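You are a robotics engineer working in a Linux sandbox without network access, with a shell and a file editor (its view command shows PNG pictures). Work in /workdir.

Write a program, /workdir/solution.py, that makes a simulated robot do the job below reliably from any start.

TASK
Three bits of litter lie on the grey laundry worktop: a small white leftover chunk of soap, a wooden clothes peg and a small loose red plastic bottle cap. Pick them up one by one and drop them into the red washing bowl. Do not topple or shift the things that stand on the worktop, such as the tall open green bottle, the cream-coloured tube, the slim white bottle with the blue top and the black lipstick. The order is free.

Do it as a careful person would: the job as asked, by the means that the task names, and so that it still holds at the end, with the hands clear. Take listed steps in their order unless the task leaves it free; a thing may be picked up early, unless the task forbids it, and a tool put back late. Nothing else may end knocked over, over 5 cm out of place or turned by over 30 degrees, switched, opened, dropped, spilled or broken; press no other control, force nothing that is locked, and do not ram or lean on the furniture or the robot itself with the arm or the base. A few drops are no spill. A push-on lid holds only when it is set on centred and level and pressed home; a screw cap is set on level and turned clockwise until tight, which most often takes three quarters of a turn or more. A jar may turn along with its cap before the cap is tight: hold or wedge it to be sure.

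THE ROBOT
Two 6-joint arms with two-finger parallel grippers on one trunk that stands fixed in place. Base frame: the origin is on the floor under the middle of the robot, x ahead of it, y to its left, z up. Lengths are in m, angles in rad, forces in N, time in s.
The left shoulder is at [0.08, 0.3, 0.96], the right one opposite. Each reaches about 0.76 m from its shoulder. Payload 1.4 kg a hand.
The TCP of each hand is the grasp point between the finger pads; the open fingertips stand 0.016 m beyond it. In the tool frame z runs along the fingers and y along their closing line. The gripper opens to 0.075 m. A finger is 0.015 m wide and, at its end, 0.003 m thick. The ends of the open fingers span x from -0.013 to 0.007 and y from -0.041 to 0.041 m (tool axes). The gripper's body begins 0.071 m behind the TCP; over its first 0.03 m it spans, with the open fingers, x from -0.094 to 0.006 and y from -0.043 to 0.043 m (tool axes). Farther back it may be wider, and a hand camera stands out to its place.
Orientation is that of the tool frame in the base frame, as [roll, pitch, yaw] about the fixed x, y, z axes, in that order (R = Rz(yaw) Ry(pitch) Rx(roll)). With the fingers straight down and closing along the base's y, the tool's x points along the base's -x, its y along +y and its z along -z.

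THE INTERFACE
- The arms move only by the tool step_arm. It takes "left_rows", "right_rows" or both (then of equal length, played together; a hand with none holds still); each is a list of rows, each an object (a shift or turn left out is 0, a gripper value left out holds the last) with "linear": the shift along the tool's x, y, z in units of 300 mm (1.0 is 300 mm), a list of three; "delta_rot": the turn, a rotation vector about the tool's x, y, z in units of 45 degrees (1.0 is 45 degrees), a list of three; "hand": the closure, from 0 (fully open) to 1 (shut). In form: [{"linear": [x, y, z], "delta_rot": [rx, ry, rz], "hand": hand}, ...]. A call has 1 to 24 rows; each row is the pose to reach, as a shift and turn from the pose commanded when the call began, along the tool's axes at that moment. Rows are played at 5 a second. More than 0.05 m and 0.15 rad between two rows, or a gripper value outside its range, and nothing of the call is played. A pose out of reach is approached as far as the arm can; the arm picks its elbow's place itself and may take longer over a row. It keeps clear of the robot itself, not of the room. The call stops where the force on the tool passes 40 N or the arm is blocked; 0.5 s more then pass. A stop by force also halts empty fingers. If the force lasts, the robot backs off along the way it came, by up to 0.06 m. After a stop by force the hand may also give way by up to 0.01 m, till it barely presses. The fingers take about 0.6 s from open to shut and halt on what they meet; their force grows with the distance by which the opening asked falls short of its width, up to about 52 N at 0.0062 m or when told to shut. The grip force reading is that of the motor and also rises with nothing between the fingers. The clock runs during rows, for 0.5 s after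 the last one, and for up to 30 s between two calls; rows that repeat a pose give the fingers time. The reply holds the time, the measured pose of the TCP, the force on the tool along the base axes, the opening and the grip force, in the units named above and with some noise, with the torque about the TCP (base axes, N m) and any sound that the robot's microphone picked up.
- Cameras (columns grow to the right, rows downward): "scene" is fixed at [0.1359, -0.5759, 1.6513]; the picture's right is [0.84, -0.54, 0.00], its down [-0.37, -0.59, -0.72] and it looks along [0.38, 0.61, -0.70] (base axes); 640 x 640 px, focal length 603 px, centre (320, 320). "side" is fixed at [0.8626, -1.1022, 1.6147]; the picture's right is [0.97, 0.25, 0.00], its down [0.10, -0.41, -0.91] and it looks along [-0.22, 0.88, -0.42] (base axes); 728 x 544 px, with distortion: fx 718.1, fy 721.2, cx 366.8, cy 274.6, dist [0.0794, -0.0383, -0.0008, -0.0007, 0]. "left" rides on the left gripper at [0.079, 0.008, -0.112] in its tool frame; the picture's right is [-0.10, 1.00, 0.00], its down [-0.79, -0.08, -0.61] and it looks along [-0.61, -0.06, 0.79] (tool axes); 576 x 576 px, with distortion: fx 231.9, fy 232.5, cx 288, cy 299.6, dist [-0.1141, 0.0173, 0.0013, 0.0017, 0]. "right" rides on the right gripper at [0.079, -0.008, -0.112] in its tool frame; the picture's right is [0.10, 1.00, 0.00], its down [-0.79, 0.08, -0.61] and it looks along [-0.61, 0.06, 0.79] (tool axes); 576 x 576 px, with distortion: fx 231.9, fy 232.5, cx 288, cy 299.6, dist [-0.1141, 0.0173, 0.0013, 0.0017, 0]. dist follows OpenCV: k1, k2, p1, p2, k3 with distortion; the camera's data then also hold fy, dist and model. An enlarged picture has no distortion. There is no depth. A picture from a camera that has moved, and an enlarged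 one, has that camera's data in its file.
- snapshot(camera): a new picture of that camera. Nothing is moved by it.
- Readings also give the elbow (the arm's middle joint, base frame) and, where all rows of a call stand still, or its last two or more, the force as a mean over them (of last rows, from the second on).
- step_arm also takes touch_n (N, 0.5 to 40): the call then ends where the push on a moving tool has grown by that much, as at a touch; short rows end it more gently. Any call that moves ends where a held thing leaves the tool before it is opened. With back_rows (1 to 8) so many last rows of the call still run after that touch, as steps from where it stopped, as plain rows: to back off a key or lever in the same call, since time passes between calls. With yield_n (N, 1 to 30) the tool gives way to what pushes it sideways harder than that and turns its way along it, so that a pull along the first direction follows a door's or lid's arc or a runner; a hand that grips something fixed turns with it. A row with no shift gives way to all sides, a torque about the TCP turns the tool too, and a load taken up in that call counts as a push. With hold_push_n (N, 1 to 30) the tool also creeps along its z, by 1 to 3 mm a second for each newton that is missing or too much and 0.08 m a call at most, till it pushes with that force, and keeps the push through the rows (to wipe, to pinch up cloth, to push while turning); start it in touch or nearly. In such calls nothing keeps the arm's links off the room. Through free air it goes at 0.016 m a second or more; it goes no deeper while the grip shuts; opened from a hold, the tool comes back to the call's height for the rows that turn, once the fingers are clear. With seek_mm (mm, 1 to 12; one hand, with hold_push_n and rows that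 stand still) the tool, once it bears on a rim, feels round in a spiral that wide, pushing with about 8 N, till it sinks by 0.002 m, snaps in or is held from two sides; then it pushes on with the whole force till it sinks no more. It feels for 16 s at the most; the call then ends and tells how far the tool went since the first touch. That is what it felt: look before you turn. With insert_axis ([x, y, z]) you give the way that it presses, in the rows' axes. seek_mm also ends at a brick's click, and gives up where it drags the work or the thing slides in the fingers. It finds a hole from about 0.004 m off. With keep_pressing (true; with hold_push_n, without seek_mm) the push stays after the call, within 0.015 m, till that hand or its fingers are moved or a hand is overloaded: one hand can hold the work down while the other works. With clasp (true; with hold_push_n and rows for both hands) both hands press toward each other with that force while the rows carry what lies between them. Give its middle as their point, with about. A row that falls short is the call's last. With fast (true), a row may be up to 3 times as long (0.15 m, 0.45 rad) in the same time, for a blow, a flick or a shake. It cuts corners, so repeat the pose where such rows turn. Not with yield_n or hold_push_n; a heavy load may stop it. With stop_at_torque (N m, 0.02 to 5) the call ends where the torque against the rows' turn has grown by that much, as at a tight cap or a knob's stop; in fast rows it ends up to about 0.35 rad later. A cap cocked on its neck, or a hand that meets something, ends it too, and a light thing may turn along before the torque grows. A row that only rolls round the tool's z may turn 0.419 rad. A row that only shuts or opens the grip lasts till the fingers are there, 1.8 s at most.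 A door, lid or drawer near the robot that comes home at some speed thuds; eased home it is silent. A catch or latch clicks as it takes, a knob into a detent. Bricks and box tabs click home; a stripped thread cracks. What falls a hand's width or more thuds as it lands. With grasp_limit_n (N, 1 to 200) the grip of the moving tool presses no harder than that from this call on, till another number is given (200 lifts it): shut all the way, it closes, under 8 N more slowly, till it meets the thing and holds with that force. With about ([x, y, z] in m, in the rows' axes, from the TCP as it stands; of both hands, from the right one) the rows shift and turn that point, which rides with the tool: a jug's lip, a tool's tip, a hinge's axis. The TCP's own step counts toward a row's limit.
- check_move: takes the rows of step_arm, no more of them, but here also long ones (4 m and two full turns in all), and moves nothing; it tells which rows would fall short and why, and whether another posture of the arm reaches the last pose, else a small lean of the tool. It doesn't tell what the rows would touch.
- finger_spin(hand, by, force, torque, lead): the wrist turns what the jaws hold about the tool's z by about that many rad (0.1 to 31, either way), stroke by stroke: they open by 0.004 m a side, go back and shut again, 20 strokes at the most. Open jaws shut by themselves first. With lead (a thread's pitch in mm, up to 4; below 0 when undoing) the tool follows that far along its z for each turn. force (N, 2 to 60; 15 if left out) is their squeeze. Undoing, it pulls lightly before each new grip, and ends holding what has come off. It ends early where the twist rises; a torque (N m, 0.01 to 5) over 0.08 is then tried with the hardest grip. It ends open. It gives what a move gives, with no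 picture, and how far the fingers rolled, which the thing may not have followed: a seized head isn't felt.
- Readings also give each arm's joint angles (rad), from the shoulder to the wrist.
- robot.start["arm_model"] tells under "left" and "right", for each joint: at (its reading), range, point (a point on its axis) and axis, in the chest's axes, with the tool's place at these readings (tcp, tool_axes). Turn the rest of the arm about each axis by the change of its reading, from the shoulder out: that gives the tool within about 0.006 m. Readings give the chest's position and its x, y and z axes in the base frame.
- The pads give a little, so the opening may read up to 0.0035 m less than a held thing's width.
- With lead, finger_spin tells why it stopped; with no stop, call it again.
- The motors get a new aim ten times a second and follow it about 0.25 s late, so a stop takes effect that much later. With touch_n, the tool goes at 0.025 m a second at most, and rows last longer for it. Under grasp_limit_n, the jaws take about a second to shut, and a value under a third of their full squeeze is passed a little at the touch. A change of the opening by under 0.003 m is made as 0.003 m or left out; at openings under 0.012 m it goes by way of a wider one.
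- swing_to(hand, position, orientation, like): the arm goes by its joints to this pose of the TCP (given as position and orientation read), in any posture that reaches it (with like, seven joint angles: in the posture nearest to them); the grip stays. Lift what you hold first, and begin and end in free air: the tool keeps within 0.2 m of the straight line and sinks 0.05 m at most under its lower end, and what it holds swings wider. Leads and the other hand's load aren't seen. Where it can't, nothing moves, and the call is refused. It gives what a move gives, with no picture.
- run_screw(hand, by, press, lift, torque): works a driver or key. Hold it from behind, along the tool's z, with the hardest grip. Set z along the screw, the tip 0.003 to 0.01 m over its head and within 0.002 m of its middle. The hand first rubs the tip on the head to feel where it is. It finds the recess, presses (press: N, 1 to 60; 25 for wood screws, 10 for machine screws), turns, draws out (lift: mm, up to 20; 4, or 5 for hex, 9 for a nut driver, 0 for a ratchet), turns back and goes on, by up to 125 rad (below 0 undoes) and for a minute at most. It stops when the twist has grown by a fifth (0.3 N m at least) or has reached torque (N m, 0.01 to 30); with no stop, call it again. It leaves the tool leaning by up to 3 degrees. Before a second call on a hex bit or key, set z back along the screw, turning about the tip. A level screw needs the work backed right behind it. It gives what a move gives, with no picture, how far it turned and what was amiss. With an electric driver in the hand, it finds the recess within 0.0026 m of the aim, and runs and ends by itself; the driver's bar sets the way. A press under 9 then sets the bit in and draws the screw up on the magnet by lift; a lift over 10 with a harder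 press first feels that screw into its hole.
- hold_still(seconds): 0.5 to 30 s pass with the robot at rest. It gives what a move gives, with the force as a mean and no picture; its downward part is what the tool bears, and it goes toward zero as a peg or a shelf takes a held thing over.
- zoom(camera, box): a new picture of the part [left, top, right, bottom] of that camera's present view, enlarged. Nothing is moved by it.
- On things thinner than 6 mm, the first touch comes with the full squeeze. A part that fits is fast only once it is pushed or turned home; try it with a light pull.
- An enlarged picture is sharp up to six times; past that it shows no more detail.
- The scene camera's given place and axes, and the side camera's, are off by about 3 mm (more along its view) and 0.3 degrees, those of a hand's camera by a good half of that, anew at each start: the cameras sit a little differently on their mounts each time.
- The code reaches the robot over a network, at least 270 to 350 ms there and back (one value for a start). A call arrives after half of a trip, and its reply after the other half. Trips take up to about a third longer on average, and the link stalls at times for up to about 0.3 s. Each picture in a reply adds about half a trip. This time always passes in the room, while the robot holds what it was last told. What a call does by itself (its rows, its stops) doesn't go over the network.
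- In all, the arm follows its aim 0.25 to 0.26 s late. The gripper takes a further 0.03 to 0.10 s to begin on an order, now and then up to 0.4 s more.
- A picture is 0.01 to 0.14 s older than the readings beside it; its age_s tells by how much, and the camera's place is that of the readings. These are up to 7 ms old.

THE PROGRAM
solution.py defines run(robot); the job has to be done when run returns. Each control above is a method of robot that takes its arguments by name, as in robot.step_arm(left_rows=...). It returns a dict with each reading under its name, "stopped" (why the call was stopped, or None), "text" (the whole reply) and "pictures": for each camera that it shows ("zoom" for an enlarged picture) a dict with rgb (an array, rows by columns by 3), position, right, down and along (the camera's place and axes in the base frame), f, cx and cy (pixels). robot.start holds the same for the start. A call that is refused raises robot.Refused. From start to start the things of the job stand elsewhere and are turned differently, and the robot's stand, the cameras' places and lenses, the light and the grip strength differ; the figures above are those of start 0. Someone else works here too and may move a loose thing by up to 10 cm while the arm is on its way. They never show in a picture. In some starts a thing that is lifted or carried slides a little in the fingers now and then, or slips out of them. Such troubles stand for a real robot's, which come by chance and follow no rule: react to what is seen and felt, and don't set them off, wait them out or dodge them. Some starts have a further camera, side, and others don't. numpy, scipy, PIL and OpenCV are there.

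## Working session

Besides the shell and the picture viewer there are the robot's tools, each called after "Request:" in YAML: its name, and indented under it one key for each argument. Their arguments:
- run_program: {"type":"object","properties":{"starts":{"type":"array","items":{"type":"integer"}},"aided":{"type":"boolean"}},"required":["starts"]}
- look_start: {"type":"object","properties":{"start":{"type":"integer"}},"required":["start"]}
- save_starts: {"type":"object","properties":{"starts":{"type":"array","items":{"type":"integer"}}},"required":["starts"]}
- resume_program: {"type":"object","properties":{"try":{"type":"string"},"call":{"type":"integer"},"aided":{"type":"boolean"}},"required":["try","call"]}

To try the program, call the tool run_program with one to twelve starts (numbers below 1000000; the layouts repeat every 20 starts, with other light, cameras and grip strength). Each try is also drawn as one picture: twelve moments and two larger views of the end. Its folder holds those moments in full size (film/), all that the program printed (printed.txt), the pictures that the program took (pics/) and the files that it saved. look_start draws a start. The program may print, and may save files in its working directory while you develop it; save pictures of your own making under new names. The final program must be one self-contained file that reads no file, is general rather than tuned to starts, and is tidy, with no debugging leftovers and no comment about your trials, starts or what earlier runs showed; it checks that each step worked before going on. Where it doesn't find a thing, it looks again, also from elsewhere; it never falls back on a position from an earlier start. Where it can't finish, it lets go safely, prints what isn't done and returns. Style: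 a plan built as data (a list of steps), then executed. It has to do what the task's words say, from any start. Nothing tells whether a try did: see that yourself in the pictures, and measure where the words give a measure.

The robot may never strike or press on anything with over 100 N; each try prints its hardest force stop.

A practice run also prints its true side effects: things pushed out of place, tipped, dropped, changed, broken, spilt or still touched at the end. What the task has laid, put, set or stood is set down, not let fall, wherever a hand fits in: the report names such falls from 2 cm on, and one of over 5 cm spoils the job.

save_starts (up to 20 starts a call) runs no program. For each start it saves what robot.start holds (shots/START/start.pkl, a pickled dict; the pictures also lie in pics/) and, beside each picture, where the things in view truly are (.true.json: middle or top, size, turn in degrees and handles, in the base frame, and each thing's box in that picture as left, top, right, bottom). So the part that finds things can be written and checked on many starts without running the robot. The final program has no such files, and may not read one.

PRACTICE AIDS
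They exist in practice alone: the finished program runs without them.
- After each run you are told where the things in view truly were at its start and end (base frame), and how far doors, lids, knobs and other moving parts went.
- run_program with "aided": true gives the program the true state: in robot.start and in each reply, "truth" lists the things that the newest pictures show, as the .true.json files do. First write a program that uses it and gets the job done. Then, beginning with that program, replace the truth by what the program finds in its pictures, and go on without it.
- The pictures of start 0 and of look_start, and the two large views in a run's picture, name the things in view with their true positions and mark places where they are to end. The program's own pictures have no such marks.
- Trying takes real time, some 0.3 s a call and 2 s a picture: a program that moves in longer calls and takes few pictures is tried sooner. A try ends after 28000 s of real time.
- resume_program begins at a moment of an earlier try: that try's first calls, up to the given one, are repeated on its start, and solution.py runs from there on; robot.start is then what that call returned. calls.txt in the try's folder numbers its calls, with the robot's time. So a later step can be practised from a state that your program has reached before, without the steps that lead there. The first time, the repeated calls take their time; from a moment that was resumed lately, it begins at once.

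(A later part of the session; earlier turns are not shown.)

```bash
cd /workdir; sed -n 1,420p solution.py
```

```text
"""Pick the soap, the clothes peg and the bottle cap off the worktop and drop them into the bowl.

The hands' readings are off by some degrees, so each hand picture is matched to the scene
camera's picture by the speckle of the worktop. That tells where the hand truly is, in the
same frame in which the things are found by their colours and outlines.
"""
from collections import namedtuple

import cv2
import numpy as np
from scipy import ndimage
from scipy.spatial.transform import Rotation

TOP = 0.91  # height of the worktop
UP = np.array([0.0, 0.0, 1.0])


# --------------------------------------------------------------------------- the things

def ring(radius, z, count=16):
    angles = np.arange(count) * 2 * np.pi / count
    return np.column_stack([radius * np.cos(angles), radius * np.sin(angles), np.full(count, z)])


def cone(low_radius, low, high_radius, high, count=16):
    return np.vstack([ring(low_radius, low, count), ring(high_radius, high, count)])


def block(length, width, low, high, bevel=0.0):
    corners = [(length / 2 - bevel, width / 2), (length / 2, width / 2 - bevel)]
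    return np.array([(i * x, j * y, z) for x, y in corners for i in (-1, 1) for j in (-1, 1) for z in (low, high)])


# A thing is sought as convex parts, each of one colour. Its length lies along its own x.
# sure is the least score at which it counts as found.
Kind = namedtuple("Kind", "parts length width height round sure")
Place = namedtuple("Place", "xy yaw score")

BOWL_FOOT = 0.083  # its radius
KINDS = {
    "bowl": Kind([("red", cone(BOWL_FOOT, 0.0, 0.116, 0.081, 32))], 0.232, 0.232, 0.081, True, 0.4),
    "green bottle": Kind([("green", np.vstack([cone(0.039, 0.0, 0.039, 0.16), ring(0.018, 0.235)])),
                          ("green", cone(0.04, 0.13, 0.015, 0.26))], 0.09, 0.09, 0.265, True, 0.25),
    "brush": Kind([("yellow", block(0.16, 0.055, 0.025, 0.06, 0.018))], 0.165, 0.065, 0.085, False, 0.25),
    "slim bottle": Kind([("blue", cone(0.013, 0.125, 0.013, 0.151)), ("label", cone(0.016, 0.0, 0.014, 0.12))],
                        0.04, 0.04, 0.153, True, 0.25),
    "tube": Kind([("cream", np.vstack([ring(0.016, 0.025), block(0.046, 0.003, 0.17, 0.175)]))],
                 0.048, 0.048, 0.175, False, 0.2),
    "lipstick": Kind([("black", cone(0.0105, 0.0, 0.0105, 0.07))], 0.022, 0.022, 0.072, True, 0.25),
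    "cap": Kind([("red", cone(0.018, 0.0, 0.017, 0.028))], 0.036, 0.036, 0.028, True, 0.45),
    "peg": Kind([("wood", block(0.072, 0.011, 0.0, 0.009))], 0.072, 0.012, 0.010, False, 0.35),
    "soap": Kind([("white", block(0.060, 0.038, 0.004, 0.016, 0.005))], 0.062, 0.040, 0.017, False, 0.4),
}
# The heaviest goes first, so that it can't knock the others out. Each has the colour that shows it in the bowl.
LITTER = {"soap": "pale", "cap": "scarlet", "peg": "wood"}
STANDING = {"green bottle", "slim bottle", "tube", "lipstick"}


def placed(points, xy, yaw):
    """Points of a thing's own frame in the base frame."""
    cos, sin = np.cos(yaw), np.sin(yaw)
    return points @ np.array([[cos, sin, 0], [-sin, cos, 0], [0, 0, 1]]) + [xy[0], xy[1], TOP]


# --------------------------------------------------------------------------- pictures

def plane(low, high, step):
    """A grid of points on the worktop's plane; rows run along x, columns along y."""
    x, y = np.meshgrid(np.arange(low[0], high[0], step), np.arange(low[1], high[1], step), indexing="ij")
    return np.stack([x, y, np.full_like(x, TOP)], -1)


def blur(image, sigma):
    return cv2.GaussianBlur(image, (0, 0), sigma)


def ramp(value, zero, one):
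    return np.clip((value - zero) / (one - zero), 0, 1)


class View:
    """A picture with its camera."""

    def __init__(self, picture):
        self.rgb = np.ascontiguousarray(picture["rgb"], np.float32)
        self.grey = self.rgb.mean(-1)
        self.position = np.array(picture["position"], float)
        axes = np.column_stack([picture[name] for name in ("right", "down", "along")])
        self.axes = Rotation.from_matrix(axes).as_matrix()
        self.focal = np.array([picture["f"], picture.get("fy", picture["f"])])
        self.centre = np.array([picture["cx"], picture["cy"]]) - 0.5
        self.lens = np.array(picture.get("dist", np.zeros(5)), float)

    def project(self, points):
        local = (points - self.position) @ self.axes
        depth = np.maximum(local[..., 2], 1e-6)
        x, y = local[..., 0] / depth, local[..., 1] / depth
        r2 = x * x + y * y
        k1, k2, p1, p2, k3 = self.lens
        gain = 1 + r2 * (k1 + r2 * (k2 + r2 * k3))
        flat = np.stack([x * gain + 2 * p1 * x * y + p2 * (r2 + 2 * x * x),
                         y * gain + 2 * p2 * x * y + p1 * (r2 + 2 * y * y)], -1)
        return np.where((r2 < 4)[..., None], flat * self.focal + self.centre, -1e4)

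    def sample(self, image, grid):
        """The image's values at a grid of points, and which of the points lie in the picture."""
        pixels = self.project(grid).astype(np.float32)
        inside = np.all((pixels > 0) & (pixels < np.array(image.shape[1::-1]) - 1), axis=-1)
        return cv2.remap(image, pixels, None, cv2.INTER_LINEAR, borderMode=cv2.BORDER_REPLICATE), inside


def find_edge(view):
    """The x of the worktop's front edge: the hindmost straight step in brightness or tint."""
    grid = plane((0.38, -0.35), (0.62, 0.35), 0.002)
    colour, inside = view.sample(np.log(view.rgb + 8), grid)
    layers = np.dstack([colour.mean(-1), 3 * (colour[..., 0] - colour[..., 2])])
    steps = (layers[4:] - layers[:-4]) * (inside[4:] & inside[:-4])[..., None]
    strength = np.abs(np.median(steps, axis=1)).sum(-1)
    peaks = (strength == ndimage.maximum_filter1d(strength, 7)) & (strength >= 0.6 * strength.max())
    return float(grid[2:-2, 0, 0][peaks][-1])


def speckle(view, grid):
    """The worktop's fine pattern as this view shows it on the grid, evened out in contrast."""
    grey, inside = view.sample(view.grey, grid)
    band = blur(grey, 0.8) - blur(grey, 3.0)
    return band / np.sqrt(blur(band * band, 4) + 0.3) * inside, inside


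def match_patches(view, reference, edge, reach, step):
    """Spots of the worktop in the view, how far off each lies in the reference, and how alike they are."""
    half, slack = 12, int(reach / step) + 1
    wide = half + slack
    span = 2.0 * (view.position[2] - TOP) + 0.05
    low = np.maximum(view.position[:2] - span, (edge, -0.5))
    high = np.minimum(view.position[:2] + span, (edge + 0.35, 0.5))
    grid = plane(low - slack * step, np.maximum(high, low + step) + slack * step, step)
    (own, usable), (theirs, _) = speckle(view, grid), speckle(reference, grid)
    usable &= np.linalg.norm(grid[..., :2] - view.position[:2], axis=-1) < span
    usable = cv2.erode(usable.astype(np.uint8), np.ones((2 * half + 1,) * 2))
    spots, shifts, scores = [], [], []
    for i in range(wide, own.shape[0] - wide, half):
        for j in range(wide, own.shape[1] - wide, half):
            if not usable[i, j]:
                continue
            score = cv2.matchTemplate(theirs[i - wide:i + wide + 1, j - wide:j + wide + 1],
                                      own[i - half:i + half + 1, j - half:j + half + 1], cv2.TM_CCOEFF_NORMED)
            _, best, _, (b, a) = cv2.minMaxLoc(score)
            if best > 0.35 and 0 < a < 2 * slack and 0 < b < 2 * slack:
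                before, after = score[[a - 1, a], [b, b - 1]], score[[a + 1, a], [b, b + 1]]
                peak = [a, b] + 0.5 * (before - after) / (before + after - 2 * best - 1e-6)
                spots.append(grid[i, j])
                shifts.append((peak - slack) * step)
                scores.append(best)
    return np.array(spots), np.array(shifts), np.array(scores)


def pose_change(rays, shifts, scores, doubt, tolerance):
    """The camera's turn and shift that explain most patch shifts, and the patches that agree."""
    slide = np.concatenate([np.tile(np.eye(2), (len(rays), 1, 1)), -rays[:, :2, None] / rays[:, 2:, None]], -1)
    effect = np.concatenate([slide @ np.cross(np.eye(3), rays[:, None]).transpose(0, 2, 1), slide], -1)
    prior = np.diag((0.5 * tolerance / np.repeat(doubt, 3)) ** 2)

    def solve(picks):
        a = effect[picks].reshape(len(picks), -1, 6).transpose(0, 2, 1)
        b = shifts[picks].reshape(len(picks), -1, 1)
        changes = np.linalg.solve(a @ a.transpose(0, 2, 1) + prior, a @ b)[..., 0]
        return changes, np.linalg.norm(np.einsum("nij,mj->mni", effect, changes) - shifts, axis=-1) < tolerance

    weights = (scores - 0.3) ** 2
    changes, agree = solve(np.random.default_rng(0).choice(len(rays), (3000, 3), p=weights / weights.sum()))
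    best = np.argmax(agree @ weights)
    change, agree = changes[best], agree[best]
    for _ in range(3):
        if agree.any():
            (change,), (agree,) = solve(np.flatnonzero(agree)[None])
    return change, agree


def register(view, reference, edge, doubt):
    """Correct the view's camera so that its worktop lies on the reference's; False if they don't match.

    doubt is how far the camera may be off, as an angle and a length.
    """
    given = view.position, view.axes
    height = view.position[2] - TOP
    step = np.clip(height / 150, 0.001, 0.0022)
    first = 2 * doubt[1] + 3.3 * doubt[0] * height
    for reach, tolerance in ((first, 2.0), (0.004 + 0.12 * first, 1.0), (0.004, 0.7)):
        spots, shifts, scores = match_patches(view, reference, edge, reach, step)
        if len(spots) < 10:
            break
        change, agree = pose_change(spots - view.position, shifts, scores, doubt, tolerance * step)
        view.axes = Rotation.from_rotvec(change[:3]).as_matrix() @ view.axes
        view.position = view.position + change[3:]
    else:
        if agree.sum() >= 10 and np.sum(scores[agree] > 0.6) >= 8:
            return True
    view.position, view.axes = given
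    return False


# --------------------------------------------------------------------------- finding the things

CELL = 0.002
CHART_LOW = np.array([0.36, -0.80])
CHART_GRID = plane(CHART_LOW, (1.26, 0.80), CELL)
DEPTH = 0.56  # of the worktop, from its front edge to near the wall
RIM = cv2.getStructuringElement(cv2.MORPH_ELLIPSE, (11, 11))  # the surroundings that an outline is compared with
BALL = np.vstack([ring(np.sqrt(1 - z * z), z, 10) for z in (-0.9, -0.5, 0.0, 0.5, 0.9)])


class Chart:
    """A view laid flat on the worktop's plane, as one map for each colour."""

    def __init__(self, view, edge, robot_balls):
        self.eye = view.position
        self.hidden = np.zeros(CHART_GRID.shape[:2], np.uint8)
        rgb, inside = view.sample(view.rgb, CHART_GRID)
        for centre, radius in zip(*robot_balls):
            if centre[2] - radius < self.eye[2]:
                self.hide(centre + radius * BALL)
        offset = CHART_GRID - self.eye
        distance = np.linalg.norm(offset, axis=-1)
        grain = distance ** 2 / np.abs(offset[..., 2]) / view.focal[0]  # length of a pixel on the plane
        self.hidden[~inside | (grain > 0.015)] = 1
        self.unseen = self.hidden.copy()
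        self.trust = np.clip(0.004 / grain, 0, 1).astype(np.float32)
        self.colours = self.sort_colours(rgb, edge, ramp(distance, 0.35, 0.3))

    def sort_colours(self, rgb, edge, close):
        """How much each cell is of each colour (0 to 1), measured against the grey worktop."""
        x, y = CHART_GRID[..., 0], CHART_GRID[..., 1]
        worktop = (x > edge) & (x < edge + DEPTH)
        open_top = worktop & (self.hidden == 0) & (np.abs(y) < 0.45)
        log = np.log(blur(rgb, 0.6) + 8)
        tints = np.dstack([log[..., 0] - log[..., 1], log[..., 1] - log[..., 2]])
        usual = tints[open_top] if open_top.any() else np.zeros((1, 2))
        grey_tint = np.median(usual[np.abs(usual).sum(-1) <= max(0.5, np.abs(usual).sum(-1).min())], axis=0)
        redder, yellower = np.moveaxis(tints - grey_tint.astype(np.float32), -1, 0)
        grey = blur(rgb.mean(-1), 0.6)
        plain = worktop & (self.hidden == 0) & (np.hypot(redder, yellower) < 0.15)
        level = self.local_level(grey, plain)
        even = cv2.morphologyEx(grey, cv2.MORPH_OPEN, np.ones((4, 4)))
        pale = ramp(np.hypot(redder, yellower), 0.3, 0.2) * ramp(even / level, 0.55, 0.75)
        white = pale * ramp((even - level) / np.clip(0.7 * (255 - level), 10, 0.3 * level + 10), 0.1, 0.8)
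        # In the hand's shade, white is no brighter than the worktop, but it still has no speckle.
        white = np.maximum(white, close * pale * self.smoothness(grey, plain))
        blue = ramp(-redder, 0.1, 0.25) * ramp(-yellower, 0.1, 0.25)
        red = ramp(redder, 0.15, 0.5) * ramp(redder - yellower, 0.05, 0.25)
        bowl_red = (redder - yellower)[worktop & (self.hidden == 0) & (red > 0.9)]
        return {
            "red": red,
            "scarlet": ramp(redder - yellower - (np.median(bowl_red) if bowl_red.size else 1.0), 0.2, 0.4),
            "wood": ramp(yellower, 0.08, 0.3) * ramp(redder / np.maximum(yellower, 0.05), 0.25, 0.45)
            * ramp(redder / np.maximum(yellower, 0.05), 1.5, 1.1),
            "yellow": ramp(yellower, 0.3, 0.6) * ramp(redder / np.maximum(yellower, 0.05), 0.45, 0.3) * (redder > 0),
            "green": ramp(-redder, 0.15, 0.35) * ramp(yellower, 0.0, 0.15),
            "cream": ramp(yellower - redder, 0.025, 0.08) * ramp(redder, -0.45, -0.3) * (yellower > 0),
            "black": ramp(grey / level, 0.65, 0.4) * ramp(np.hypot(redder, yellower), 0.4, 0.25),
            "blue": blue,
            "pale": pale,
            "white": white,
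            "label": np.maximum(blue, white),
        }

    @staticmethod
    def local_level(grey, plain):
        """The worktop's own brightness around each cell."""
        small, weight = grey[::4, ::4], plain[::4, ::4].astype(np.float32)
        overall = np.median(small[weight > 0]) if weight.any() else 128.0
        level = (blur(small * weight, 8) + 1e-3 * overall) / (blur(weight, 8) + 1e-3)
        for _ in range(3):
            kept = weight / (1 + ((small - level) / (0.1 * level + 1)) ** 4)
            level = (blur(small * kept, 4) + 0.01 * level) / (blur(kept, 4) + 0.01)
        return cv2.resize(level.astype(np.float32), grey.shape[::-1]) + 1

    @staticmethod
    def smoothness(grey, plain):
        """How much less speckled each cell is than the worktop around it (0 to 1)."""
        log, weight = np.log(grey + 8), plain.astype(np.float32)
        rough = blur(np.abs(log - cv2.medianBlur(log, 5)), 1.2)
        usual = blur(rough * weight, 14) / (blur(weight, 14) + 1e-3)
        return ramp(cv2.morphologyEx(rough, cv2.MORPH_CLOSE, np.ones((3, 3))) / (usual + 1e-4), 0.7, 0.4)

    def cells(self, points):
        """Where the camera sees points against the plane, as (column, row) of the chart."""
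        drop = np.maximum(self.eye[2] - points[..., 2:], 0.02 * (self.eye[2] - TOP))
        flat = self.eye[:2] + (points[..., :2] - self.eye[:2]) * (self.eye[2] - TOP) / drop
        return ((flat - CHART_LOW) / CELL)[..., ::-1].astype(np.float32)

    def hide(self, points, margin=0):
        """Mark what a convex body covers as not seen."""
        hull = cv2.convexHull(self.cells(points)).round().astype(np.int32)
        cv2.fillConvexPoly(self.hidden, hull, 1)
        if margin:
            cv2.polylines(self.hidden, [hull], True, 1, 2 * margin)

    def hide_thing(self, name, place):
        body = np.vstack([points for _, points in KINDS[name].parts])
        self.hide(placed(np.vstack([body, body * [0.7, 0.7, 0]]), place.xy, place.yaw), margin=2)

    def compare(self, colour, points):
        """For a convex body: its outline's contrast in that colour, and the weight of this evidence."""
        hull = cv2.convexHull(self.cells(points))[:, 0]
        low = np.maximum(hull.min(0).astype(int) - 7, 0)
        high = np.minimum(hull.max(0).astype(int) + 8, self.hidden.shape[::-1])
        if np.any(high - low < 3):
            return 0.0, 0.0
        window = np.s_[low[1]:high[1], low[0]:high[0]]
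        body = np.zeros((high - low)[::-1], np.uint8)
        cv2.fillConvexPoly(body, ((hull - low) * 16).round().astype(np.int32), 255, cv2.LINE_AA, 4)
        around = cv2.dilate(body, RIM) - body
        seen, amount = self.hidden[window] == 0, self.colours[colour][window]
        inner, outer = body * seen / 255, around * seen / 255
        contrast = np.sum(inner * amount) / (inner.sum() + 3) - np.sum(outer * amount) / (outer.sum() + 3)
        share = np.sum(inner * self.trust[window]) / (cv2.contourArea(hull) + 0.6 * cv2.arcLength(hull, True))
        return contrast, share


def match(kind, charts, xy, yaw):
    """How well the charts show a thing of this kind at this place, up to about 1."""
    scores = []
    for colour, points in kind.parts:
        contrast, weight = np.transpose([chart.compare(colour, placed(points, xy, yaw)) for chart in charts])
        scores.append(contrast @ weight / (weight.sum() + 0.2))
    return np.mean(scores)


def fit(kind, charts, xy):
    """The best place for a thing near xy."""
    yaws = [0.0] if kind.round else np.arange(8) * np.pi / 8
    score, yaw = max((match(kind, charts, xy, yaw), yaw) for yaw in yaws)
    state = np.array([xy[0], xy[1], yaw])
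    for step in (0.032, 0.016, 0.008, 0.004, 0.002, 0.001)[0 if kind.width > 0.1 else 2:]:
        for _ in range(6):
            before, cos, sin = score, np.cos(state[2]), np.sin(state[2])
            moves = np.array([[cos, sin, 0], [-sin, cos, 0], [0, 0, 30]])[:2 if kind.round else 3]
            for move in np.vstack([moves, -moves]) * step:
                tried = match(kind, charts, (state + move)[:2], (state + move)[2])
                if tried > score:
                    score, state = tried, state + move
            if score == before:
                break
    return Place(state[:2], state[2], score)


def candidates(name, charts, edge, before=None):
    """The spots where the thing's colours gather at the right heights; near its place before, if it has one."""
    kind = KINDS[name]
    far = (edge + 0.32, 0.5) if name in LITTER else (edge + DEPTH - 0.1, 0.66)
    grid = plane((edge - 0.005, -0.56), far, 2 * CELL)
    size = max(kind.width / 4, 0.004) / (2 * CELL)
    total = 0.0
    for colour, points in kind.parts:
        amount = weight = 0.0
        for chart in charts:
            seen = (chart.hidden == 0) * chart.trust
            layers = np.dstack([chart.colours[colour] * seen, seen]).astype(np.float32)
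            for z in np.linspace(points[:, 2].min(), points[:, 2].max(), 11)[1::2]:
                level = cv2.remap(layers, chart.cells(grid + z * UP), None, cv2.INTER_LINEAR)
                amount, weight = amount + level[..., 0], weight + level[..., 1]
        total = total + (blur(amount, size) / (blur(weight, size) + 1)
                         - 0.7 * blur(amount, 4 * size) / (blur(weight, 4 * size) + 1))
    if before:
        total = total * (np.linalg.norm(grid[..., :2] - before.xy, axis=-1) < 0.13)
    peaks = (total == ndimage.maximum_filter(total, 13)) & (total > max(0.05, 0.2 * total.max()))
    spots = grid[peaks][np.argsort(-total[peaks]), :2]
    return [before.xy, *spots[:2]] if before else spots[:8]


def find_things(charts, edge, names, known):
    """The things that the charts show for sure. Each is hidden from the search for the next.

    Where a place is known from before, it takes nearly as good a sight to believe in another.
    """
    found = {}
    for chart in charts:
        chart.hidden = chart.unseen.copy()
    for name in (name for name in KINDS if name in names):
        kind, before = KINDS[name], known.get(name)
        places = [fit(kind, charts, xy) for xy in candidates(name, charts, edge, before)]
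        places = [place for place in places if place.score >= kind.sure
                  and not any(overlap(name, place, *other) for other in found.items())
                  and (not before or place.score > 0.7 * before.score or apart(place, before) < 0.01)]
        if places:
            found[name] = max(places, key=lambda place: place.score)
        place = found.get(name, before)
        if place:
            for chart in charts:
                chart.hide_thing(name, place)
    return found


def apart(place, other):
    return np.linalg.norm(place.xy - other.xy)


def overlap(name, place, other_name, other):
    """Whether two things would have to stand in each other."""
    return apart(place, other) < 0.35 * (KINDS[name].width + KINDS[other_name].width)


def area_in_bowl(chart, bowl, colour):
    """How much of the bowl's mouth shows this colour, in square metres."""
    mouth = np.zeros_like(chart.unseen)
    cv2.fillConvexPoly(mouth, chart.cells(placed(ring(0.1, KINDS["bowl"].height, 32), bowl.xy, 0)).astype(np.int32), 1)
    patches = cv2.morphologyEx(chart.colours[colour].astype(np.float32), cv2.MORPH_OPEN, np.ones((2, 2)))
    return np.sum(patches * (mouth > chart.unseen)) * CELL ** 2


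# --------------------------------------------------------------------------- the arm's geometry

BASES = {"left": np.array([0.06, 0.3, 0.96]), "right": np.array([0.06, -0.3, 0.96])}
SHOULDER, UPPER_ARM, FOREARM, WRIST_LINK = 0.02, 0.264, 0.2523, 0.074
WRIST_TO_TCP = np.array([0.044, 0.0, 0.1663])
FULL_GAP = 0.075
# The joints: swing, shoulder, elbow (0 is straight), wrist pitch, wrist side, roll.
JOINT_LOW = np.array([-2.0, -1.0, 0.28, -1.2, -1.4, -1.97])
JOINT_HIGH = np.array([2.0, 1.9, 2.6, 1.72, 1.4, 1.97])
```

```bash
cd /workdir; sed -n 420,850p solution.py
```

```text
JOINT_HIGH = np.array([2.0, 1.9, 2.6, 1.72, 1.4, 1.97])


def dot(a, b):
    return np.sum(a * b, axis=-1)


def swing_axes(swing):
    cos, sin, zero = np.cos(swing), np.sin(swing), np.zeros_like(swing)
    return np.stack([cos, sin, zero], -1), np.stack([-sin, cos, zero], -1)


def chain(base, joints):
    """Shoulder, elbow, knuckle and wrist points, the wrist motor's direction and the tool's axes."""
    out, across = swing_axes(joints[..., 0])
    pitch = np.cumsum(joints[..., 1:4], axis=-1)[..., None]
    upper, fore, link = np.moveaxis(np.sin(pitch) * out[..., None, :] + np.cos(pitch) * UP, -2, 0)
    shoulder = base + SHOULDER * out
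    elbow = shoulder + UPPER_ARM * upper
    knuckle = elbow + FOREARM * fore
    back = np.cross(across, link)
    z = np.cos(joints[..., 4:5]) * link + np.sin(joints[..., 4:5]) * across
    x = np.cos(joints[..., 5:6]) * back + np.sin(joints[..., 5:6]) * np.cross(z, back)
    return shoulder, elbow, knuckle, knuckle + WRIST_LINK * link, -back, np.stack([x, np.cross(z, x), z], -1)


def forward(base, joints):
    """The TCP and the tool's axes (as columns) at these joint angles."""
    *_, wrist, _, axes = chain(base, joints)
    return wrist + axes @ WRIST_TO_TCP, axes


def inverse(base, tcp, axes):
    """Elbow-up joint angles for a pose; out of reach, the elbow comes out straight."""
    wrist = tcp - axes @ WRIST_TO_TCP - base
    swing = np.arctan2(wrist[..., 1], wrist[..., 0])
    out, across = swing_axes(swing)
    x, z = axes[..., 0], axes[..., 2]
    pitch = np.arctan2(dot(z, out), z[..., 2]) % (2 * np.pi)
    link = np.sin(pitch)[..., None] * out + np.cos(pitch)[..., None] * UP
    back = np.cross(across, link)
    knuckle = wrist - WRIST_LINK * link - SHOULDER * out
    cosine = (dot(knuckle, knuckle) - UPPER_ARM ** 2 - FOREARM ** 2) / (2 * UPPER_ARM * FOREARM)
    bend = np.arccos(np.clip(cosine, -1, 1))
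    lift = (np.arctan2(dot(knuckle, out), knuckle[..., 2])
            - np.arctan2(FOREARM * np.sin(bend), UPPER_ARM + FOREARM * np.cos(bend)))
    return np.stack([swing, lift, bend, pitch - lift - bend, np.arcsin(np.clip(dot(z, across), -1, 1)),
                     np.arctan2(dot(x, np.cross(z, back)), dot(x, back))], -1)


def tool_axes(heading, lean, bank=0.0):
    """Fingers down, then leant forward along the heading and banked sideways."""
    angles = np.stack(np.broadcast_arrays(heading, bank, -np.asarray(lean)), -1).astype(float)
    turn = Rotation.from_euler("ZXY", angles.reshape(-1, 3)).as_matrix()
    return (turn * [-1, 1, -1]).reshape(angles.shape[:-1] + (3, 3))


# Balls that cover the hand, as x, y, z and radius in the tool frame; a finger's y counts from its pad.
FINGER_BALLS = np.array([(-0.003, 0.002, 0.008, 0.008), (-0.005, 0.003, -0.007, 0.011), (-0.005, 0.007, -0.026, 0.013),
                         (-0.021, 0.005, -0.030, 0.012), (-0.008, 0.013, -0.054, 0.018),
                         (-0.035, 0.012, -0.056, 0.018), (-0.06, 0.014, -0.064, 0.017), (-0.082, 0.014, -0.067, 0.015)])
PALM_BALLS = np.array([(x, y, -0.086, 0.023) for x in (-0.011, -0.044, -0.077) for y in (-0.027, 0.027)]
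                      + [(-0.044, 0.0, z, 0.035) for z in (-0.115, -0.145, -0.175)])
CAMERA_BALLS = np.array([(x, 0.0, -0.123, 0.012) for x in (0.005, 0.025, 0.045, 0.065)]
                        + [(0.086, y, -0.121, 0.017) for y in (-0.009, 0.009)])
FINGERS = 2 * len(FINGER_BALLS)
FINGERTIP = np.array([(-0.01, 0.0, 0.016), (0.007, 0.0, 0.016)])  # its two corners


def body_balls(base, joints, gap):
    """Centres and radii of balls that cover the whole arm; the fingers' come first."""
    shoulder, elbow, knuckle, wrist, motor, axes = chain(base, joints)
    finger = FINGER_BALLS + [0, gap / 2, 0, 0]
    hand = np.vstack([finger, finger * [1, -1, 1, 1], PALM_BALLS, CAMERA_BALLS])
    centres = wrist[..., None, :] + (hand[:, :3] + WRIST_TO_TCP) @ np.swapaxes(axes, -1, -2)
    links = [wrist + 0.06 * motor, (wrist + knuckle) / 2 + 0.015 * motor]
    links += [knuckle + share * (elbow - knuckle) for share in np.linspace(0, 1, 7)]
    links += [elbow + share * (shoulder - elbow) for share in (0.2, 0.4, 0.6, 0.8)]
    radii = np.concatenate([hand[:, 3], np.full(len(links), 0.045)])
    return np.concatenate([centres, np.stack(links, -2)], -2), radii


# --------------------------------------------------------------------------- moving an arm

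ROW_RATE = 5  # rows a second


class Setback(Exception):
    """A step did not work; the robot should draw back and look again."""


def turn_between(a, b):
    """The rotation vector, in the base frame, that takes axes a to axes b."""
    return Rotation.from_matrix(b @ np.swapaxes(a, -1, -2)).as_rotvec()


def turned(axes, turn):
    return Rotation.from_rotvec(turn).as_matrix() @ axes


class Arm:
    """One arm: its readings, the pose last commanded, and how far the readings are off the truth.

    Poses and joint angles are the true ones unless they are called readings.
    """

    def __init__(self, robot, side):
        self.robot, self.side, self.base = robot, side, BASES[side]
        self.read(robot.start)
        self.aim = self.reading
        camera = View(robot.start["pictures"][side])
        tcp, axes = self.reading
        self.mount = axes.T @ (camera.position - tcp), axes.T @ camera.axes
        self.error = np.zeros(7)  # a shift of the wrist, then offsets of the swing and the three wrist joints
        self.doubt = np.diag([0.015] * 3 + [0.02, 0.06, 0.04, 0.04]) ** 2

    def read(self, reply):
        axes = Rotation.from_euler("xyz", reply[self.side + "_orientation"]).as_matrix()
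        self.reading = np.array(reply[self.side + "_position"]), axes
        self.gap = reply[self.side + "_finger_gap"]

    def solve(self, tcp, axes):
        return inverse(self.base, tcp, axes)

    def reading_at(self, joints):
        """The pose that the arm reads at these joint angles."""
        tcp, axes = forward(self.base, joints - np.insert(self.error[3:], 1, [0, 0]))
        return tcp - self.error[:3], axes

    def joints_with(self, error):
        """The joint angles that give the present reading, given the error."""
        tcp, axes = self.reading
        return self.solve(tcp + error[:3], axes) + np.insert(error[3:], 1, [0, 0])

    @property
    def joints(self):
        return self.joints_with(self.error)

    @property
    def pose(self):
        return forward(self.base, self.joints)

    def slack(self, joints):
        """How far each joint is from its ends, both as it stands and as it reads."""
        both = np.stack([joints, self.solve(*self.reading_at(joints))])
        return np.minimum(both - JOINT_LOW, JOINT_HIGH - both).min(0)

    def view(self):
        """A picture of the hand's camera, placed where the hand is believed to be."""
        view = View(self.robot.snapshot(camera=self.side)["pictures"][self.side])
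        self.reading = self.tool_of(view)
        tcp, axes = self.pose
        view.position, view.axes = tcp + axes @ self.mount[0], axes @ self.mount[1]
        return view

    def tool_of(self, view):
        axes = view.axes @ self.mount[1].T
        return view.position - axes @ self.mount[0], axes

    def learn(self, view):
        """Update the error estimate (a Kalman filter) from a view whose camera has been corrected."""
        seen_tcp, seen_axes = self.tool_of(view)

        def miss(error):
            tcp, axes = forward(self.base, self.joints_with(error))
            return np.concatenate([seen_tcp - tcp, turn_between(axes, seen_axes)])

        self.doubt = self.doubt + np.diag([0.0025] * 3 + [0.006] * 4) ** 2
        noise = np.diag([0.0005] * 3 + [0.003] * 3) ** 2
        before = self.error
        for _ in range(2):
            slope = np.column_stack([miss(self.error) - miss(self.error + nudge) for nudge in np.eye(7) * 1e-5]) / 1e-5
            gain = self.doubt @ slope.T @ np.linalg.inv(slope @ self.doubt @ slope.T + noise)
            self.error = before + gain @ (miss(self.error) + slope @ (self.error - before))
        self.doubt = (np.eye(7) - gain @ slope) @ self.doubt

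    def play(self, tcps, axes, opening=None, **options):
        """Command a run of poses, given as they would read."""
        for first in range(0, len(tcps), 24):
            part = np.s_[first:first + 24]
            origin, frame = self.aim
            rows = [{"linear": ((tcp - origin) @ frame / 0.3).tolist(),
                     "delta_rot": (turn_between(frame, goal) @ frame / (np.pi / 4)).tolist()}
                    for tcp, goal in zip(tcps[part], axes[part])]
            if opening is not None:
                for row in rows:
                    row["hand"] = float(np.clip(1 - opening / FULL_GAP, 0, 1))
            try:
                reply = self.robot.step_arm(**{self.side + "_rows": rows}, **options)
            except self.robot.Refused as refusal:
                raise Setback(f"a move was refused: {refusal}")
            self.read(reply)
            self.aim = tcps[part][-1], axes[part][-1]
            if reply["stopped"] or "out of reach" in reply["text"]:
                self.aim = self.reading
            if reply["stopped"]:
                raise Setback(reply["stopped"])

    def follow(self, path, speed=0.15, keep_lag=False, opening=None):
        """Go along a path of joint angles, starting and ending gently.

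        A nearly straight arm sways away from its readings unless it is moved slowly. The soft
        joints also lag behind the command: with keep_lag the present lag is allowed for all along,
        which lands a short move more exactly.
        """
        tcps, axes = self.reading_at(path)
        read = self.solve(tcps, axes)
        change, elbow = np.abs(np.diff(read, axis=0)), np.maximum(np.minimum(read[:-1, 2], read[1:, 2]), 0.25)
        seconds = np.max([np.linalg.norm(np.diff(tcps, axis=0), axis=1) / speed,
                          np.linalg.norm(turn_between(axes[:-1], axes[1:]), axis=1) / (3.5 * speed),
                          2.5 * (change[:, 2] / elbow + 0.7 * change[:, 3] + 0.4 * change[:, 4]) / elbow], axis=0)
        times = np.concatenate([[0], np.cumsum(seconds + 1e-9)])
        shares = np.linspace(0, 1, int(np.ceil(1.25 * ROW_RATE * times[-1])) + 3)[1:]
        eased = (shares + (3 - 2 * shares) * shares ** 2) / 2
        joints = np.column_stack([np.interp(eased * times[-1], times, column) for column in path.T])
        lead, twist = self.aim[0] - tcps[0], turn_between(axes[0], self.aim[1])
        kept = np.ones_like(shares) if keep_lag else 1 - shares
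        tcps, axes = self.reading_at(joints)
        self.play(tcps + np.outer(kept, lead), turned(axes, np.outer(kept, twist)), opening)

    def line(self, tcp, axes):
        """The path of a straight move from here to a pose."""
        start, frame = self.pose
        shares = np.linspace(0, 1, 9)[:, None]
        return self.solve(start + shares * (tcp - start), turned(frame, shares * turn_between(frame, axes)))

    def shift(self, tcp, axes, speed=0.06, opening=None):
        """A short straight move."""
        self.follow(self.line(tcp, axes), speed, keep_lag=True, opening=opening)

    def settle(self, tcp, axes, tolerance, tries=3):
        """Correct for the joints' friction; returns what is left of the way to the pose."""
        for _ in range(tries):
            miss = tcp - self.pose[0]
            if np.all(np.abs(miss) <= tolerance) or np.linalg.norm(miss) > 0.02:
                break
            self.shift(tcp, axes)
        return tcp - self.pose[0]

    def set_fingers(self, opening, **options):
        self.play([self.aim[0]] * 2, [self.aim[1]] * 2, opening, **options)


# --------------------------------------------------------------------------- choosing poses and paths

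Grasp = namedtuple("Grasp", "cost name arm tcp axes opening")
HOVER = 0.085  # how far back along the fingers an approach begins
LIFT = 0.045
OUT_OF_REACH = 100  # the cost of a pick by an arm that does not reach the bowl


def box_distance(a, b):
    """The signed distance from a corner's inside, given the distances from its two faces."""
    return np.hypot(np.maximum(a, 0), np.maximum(b, 0)) + np.minimum(np.maximum(a, b), 0)


def distances(name, place, points):
    """How far points are from a thing. The bowl counts as solid, so nothing can hook into it."""
    kind = KINDS[name]
    dx, dy, z = points[..., 0] - place.xy[0], points[..., 1] - place.xy[1], points[..., 2] - TOP
    if name == "bowl":
        beside = 0.93 * (np.hypot(dx, dy) - np.interp(z, [0, kind.height], [BOWL_FOOT, kind.width / 2]))
    elif kind.length == kind.width:
        beside = np.hypot(dx, dy) - kind.width / 2
    else:
        along = np.abs(dx * np.cos(place.yaw) + dy * np.sin(place.yaw)) - kind.length / 2
        across = np.abs(dy * np.cos(place.yaw) - dx * np.sin(place.yaw)) - kind.width / 2
        beside = box_distance(along, across)
    return box_distance(beside, z - kind.height)


class Room:
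    """What is known of the worktop, for telling how much room an arm has."""

    def __init__(self, edge, things, without=None, headroom=0.0):
        self.edge, self.top = edge, TOP + headroom
        self.things = {name: place for name, place in things.items() if name != without}

    def spare(self, centres, radii, on_worktop=False):
        """The least room that a set of balls has beyond the safety margins; below 0 is too near."""
        over = box_distance(self.edge - 0.015 - centres[..., 0], centres[..., 2] - self.top) - radii
        spare = 2 * (over[..., FINGERS:].min(-1) - 0.004) if on_worktop else over.min(-1) - 0.004
        for name, place in self.things.items():
            margin = 0.002 if name in LITTER else 0.01
            spare = np.minimum(spare, (distances(name, place, centres) - radii).min(-1) - margin)
        return spare

    def around(self, arm, joints, gap, load=None, on_worktop=False):
        """The spare room of an arm at these joint angles; load holds the balls of what it carries."""
        spare = self.spare(*body_balls(arm.base, joints, gap), on_worktop)
        if load is not None:
            spare = np.minimum(spare, self.spare(carried(load, *forward(arm.base, joints)), load[:, 3]))
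        return spare


def load_balls(name, place, tcp, axes):
    """Balls that cover a thing held from this pose, in the tool frame; the first is at its middle."""
    kind = KINDS[name]
    radius = 0.6 * kind.height + 0.002
    x, y = max(kind.length / 2 - 0.8 * radius, 0), max(kind.width / 2 - 0.8 * radius, 0)
    points = np.array([(i * x, j * y, kind.height / 2) for i in (0, -1, 1) for j in (0, -1, 1)])
    return np.column_stack([(placed(points, place.xy, place.yaw) - tcp) @ axes, np.full(len(points), radius)])


def carried(load, tcp, axes):
    """Where a load's balls are with the hand at this pose."""
    return tcp[..., None, :] + load[:, :3] @ np.swapaxes(axes, -1, -2)


def crowding(spare):
    """The cost of having little room."""
    return 6 * np.exp(-np.clip(spare, -0.03, 1) / 0.008)


def straining(arm, joints, beyond=np.inf):
    """The cost of a stretched arm and of joints near their ends; past an end, beyond is added."""
    slack = arm.slack(joints)
    cost = np.exp(-np.maximum(slack, 0) / 0.08).sum(-1) + (np.maximum(0.5 - slack[..., 2], 0) / 0.3) ** 2
    return np.where(slack.min(-1) < 0, cost + beyond, cost)


def combinations(*ranges):
    return [values.ravel() for values in np.meshgrid(*ranges)]


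def grasp_pose(name, place, heading, lean, bank, slide, opening):
    """The pose with the fingertips just over the worktop and the thing between the pads."""
    kind = KINDS[name]
    axes = tool_axes(heading, lean, bank)
    sink = np.max(-axes[..., 2, :] @ FINGERTIP.T, axis=-1) + np.abs(axes[..., 2, 1]) * (opening / 2 + 0.002)
    height = sink + 0.1 * (kind.height - 0.01)
    contact = axes[..., 2] * ((0.55 * kind.height - height) / axes[..., 2, 2])[..., None]
    tcp = -contact - slide[..., None] * swing_axes(heading)[0] + [*place.xy, 0]
    tcp[..., 2] = TOP + height
    return tcp, axes


def find_grasp(arm, room, name, place, like=None):
    """The arm's best way to take a thing, or None; with like, one turned about as these axes are."""
    kind = KINDS[name]
    quarters = np.arange(0, 4, 1 / 9) if kind.round else np.arange(0, 4, 1 if kind.length < 0.065 else 2)
    skews = [0] if kind.round else np.arange(-30, 31, 5) if kind.width < 0.02 else np.arange(-15, 16, 5)
    quarter, skew, lean, bank, slide = combinations(
        quarters, np.radians(skews), np.radians(np.arange(-16, 57, 4)), np.radians(np.arange(-15, 16, 3)),
        [0] if kind.round else [0, 0.006, 0.012, 0.018])
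    endwise = (quarter % 2 == 1) & (not kind.round)
    width, depth = np.where(endwise, kind.length, kind.width), np.where(endwise, kind.width, kind.length)
    span = width / np.cos(skew) + 0.025 * np.abs(np.tan(skew))
    opening = np.minimum(span + 0.026, FULL_GAP)
    tcp, axes = grasp_pose(name, place, place.yaw + quarter * np.pi / 2 + skew, lean, bank, slide, opening)
    cost = ((skew / 0.17) ** 2 + (bank / 0.09) ** 2 + ((lean - 0.35) / 0.45) ** 2 + 1.5 * endwise
            + (slide / depth / 0.2) ** 2 + 1.5 * straining(arm, arm.solve(tcp, axes))
            + 0.7 * straining(arm, arm.solve(tcp - HOVER * axes[..., 2], axes)))
    if like is not None:
        cost += np.minimum((3 - np.sum(axes * like, axis=(1, 2))) / 0.2 ** 2, 3)
    usable = np.flatnonzero(np.isfinite(cost) & (opening - span > 0.009) & (slide < 0.31 * depth))
    usable = usable[np.argsort(cost[usable])]
    usable = np.concatenate([usable[:600], usable[600::1 + len(usable) // 2500]])
    spare = np.full(len(cost), -1.0)
    for gap in np.unique(opening[usable]):
        part = usable[opening[usable] == gap]
        spare[part] = np.min([room.around(arm, arm.solve(tcp[part] - back * HOVER * axes[part, :, 2], axes[part]), gap,
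                                          on_worktop=True) + 0.005 * back for back in (0, 0.3, 0.65, 1)], axis=0)
    cost = np.where(spare > 0, cost + crowding(spare), np.inf)
    best = cost.argmin()
    return Grasp(cost[best], name, arm, tcp[best], axes[best], opening[best]) if np.isfinite(cost[best]) else None


def find_lift(arm, room):
    """The path up from the worktop: as straight up as the arm's reach and the things around allow."""
    tcp, axes = arm.pose
    across = swing_axes(arm.joints[0])[1]
    options = []
    for back, lean in zip(*combinations([0, 0.3, 0.6, 1], [0, 0.06, 0.12, 0.18])):
        way = LIFT * ((1 - back) * UP + back * axes[:, 2] / axes[2, 2])
        path = arm.line(tcp + way, turned(axes, -lean * across))
        overhang = ramp(tcp[0] + way[0] - room.edge, 0.05, 0.0)
        cost = crowding(room.around(arm, path[2:], arm.gap, on_worktop=True).min()) + straining(arm, path[-1], 10)
        options.append((cost + (0.3 + 3 * overhang) * back + (lean / 0.2) ** 2, path))
    return min(options, key=lambda option: option[0])[1]


def find_drop(arm, room, load, opening):
    """The cost and the joint angles of the best pose for letting a load fall into the bowl, or None."""
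    bowl = room.things["bowl"].xy
    bearing = np.arctan2(*(bowl - arm.base[:2])[::-1])
    short, aside, height, lean, turn = combinations(
        [0.0, 0.015, 0.03, 0.04, 0.05, 0.06, 0.07], [-0.025, 0, 0.025], np.arange(0.1, 0.17, 0.005),
        np.radians(np.arange(32, 97, 4)), [-0.3, 0, 0.3])
    out, across = swing_axes(bearing)
    axes = tool_axes(bearing + turn, lean)
    tcp = [*bowl, TOP] - np.outer(short, out) + np.outer(aside, across) + np.outer(height, UP) - axes @ load[0, :3]
    joints = arm.solve(tcp, axes)
    spread = np.linalg.norm(carried(load, tcp, axes)[..., :2] - bowl, axis=-1).max(-1)
    cost = ((np.hypot(short, aside) / 0.04) ** 2 + ((height - 0.08) / 0.05) ** 2 + (turn / 0.4) ** 2
            + (lean / 1.5) ** 2 + straining(arm, joints))
    usable = np.flatnonzero(np.isfinite(cost) & (np.hypot(short, aside) <= 0.0701) & (spread < 0.102))
    spare = room.around(arm, joints[usable], opening, load)
    cost = np.where(spare > 0, cost[usable] + crowding(spare), np.inf)
    return (cost.min(), joints[usable[cost.argmin()]]) if np.isfinite(cost).any() else None


def find_pick(arm, room, name, place):
    """The cost of taking a thing and dropping it with this arm, and the grasp; None if it can't be taken."""
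    grasp = find_grasp(arm, room, name, place)
    if grasp is None:
        return None
    drop = find_drop(arm, room, load_balls(name, place, grasp.tcp, grasp.axes), grasp.opening)
    return grasp.cost + (0.7 * drop[0] if drop else OUT_OF_REACH), grasp


def find_spot(grasp, taker, room, place):
    """The pose for setting a thing down where the other arm can take it on to the bowl, or None."""
    name, arm = grasp.name, grasp.arm
    x, y, turn = combinations(room.edge + np.array([0.035, 0.05, 0.07, 0.09]), np.arange(-0.1, 0.101, 0.025),
                              np.radians(np.arange(-60, 61, 10)))
    spots = np.column_stack([x, y, np.full_like(x, TOP)])
    turns = Rotation.from_rotvec(np.outer(turn, UP))
    tcp, axes = spots + turns.apply(grasp.tcp - [*place.xy, TOP]), turns.as_matrix() @ grasp.axes
    joints = arm.solve(tcp, axes)
    spare = np.min([distances(*thing, spots) - KINDS[name].length for thing in room.things.items()]
                   + [room.around(arm, joints, grasp.opening, on_worktop=True)], axis=0)
    cost = np.where(spare > 0, straining(arm, joints) + crowding(spare), np.inf)
    cost += 40 * np.linalg.norm(spots - taker.base, axis=-1) + 2 * ramp(x - room.edge, 0.06, 0.03)
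    best = np.argsort(cost)[:min(np.isfinite(cost).sum(), 16)]
    picks = [find_pick(taker, room, name, Place(spots[i, :2], place.yaw + turn[i], 1.0)) for i in best]
    options = [(cost[i] + pick[0], i) for i, pick in zip(best, picks) if pick and pick[0] < OUT_OF_REACH]
    return (tcp[min(options)[1]], axes[min(options)[1]]) if options else None


def find_route(arm, room, goal, gap, load=None):
```

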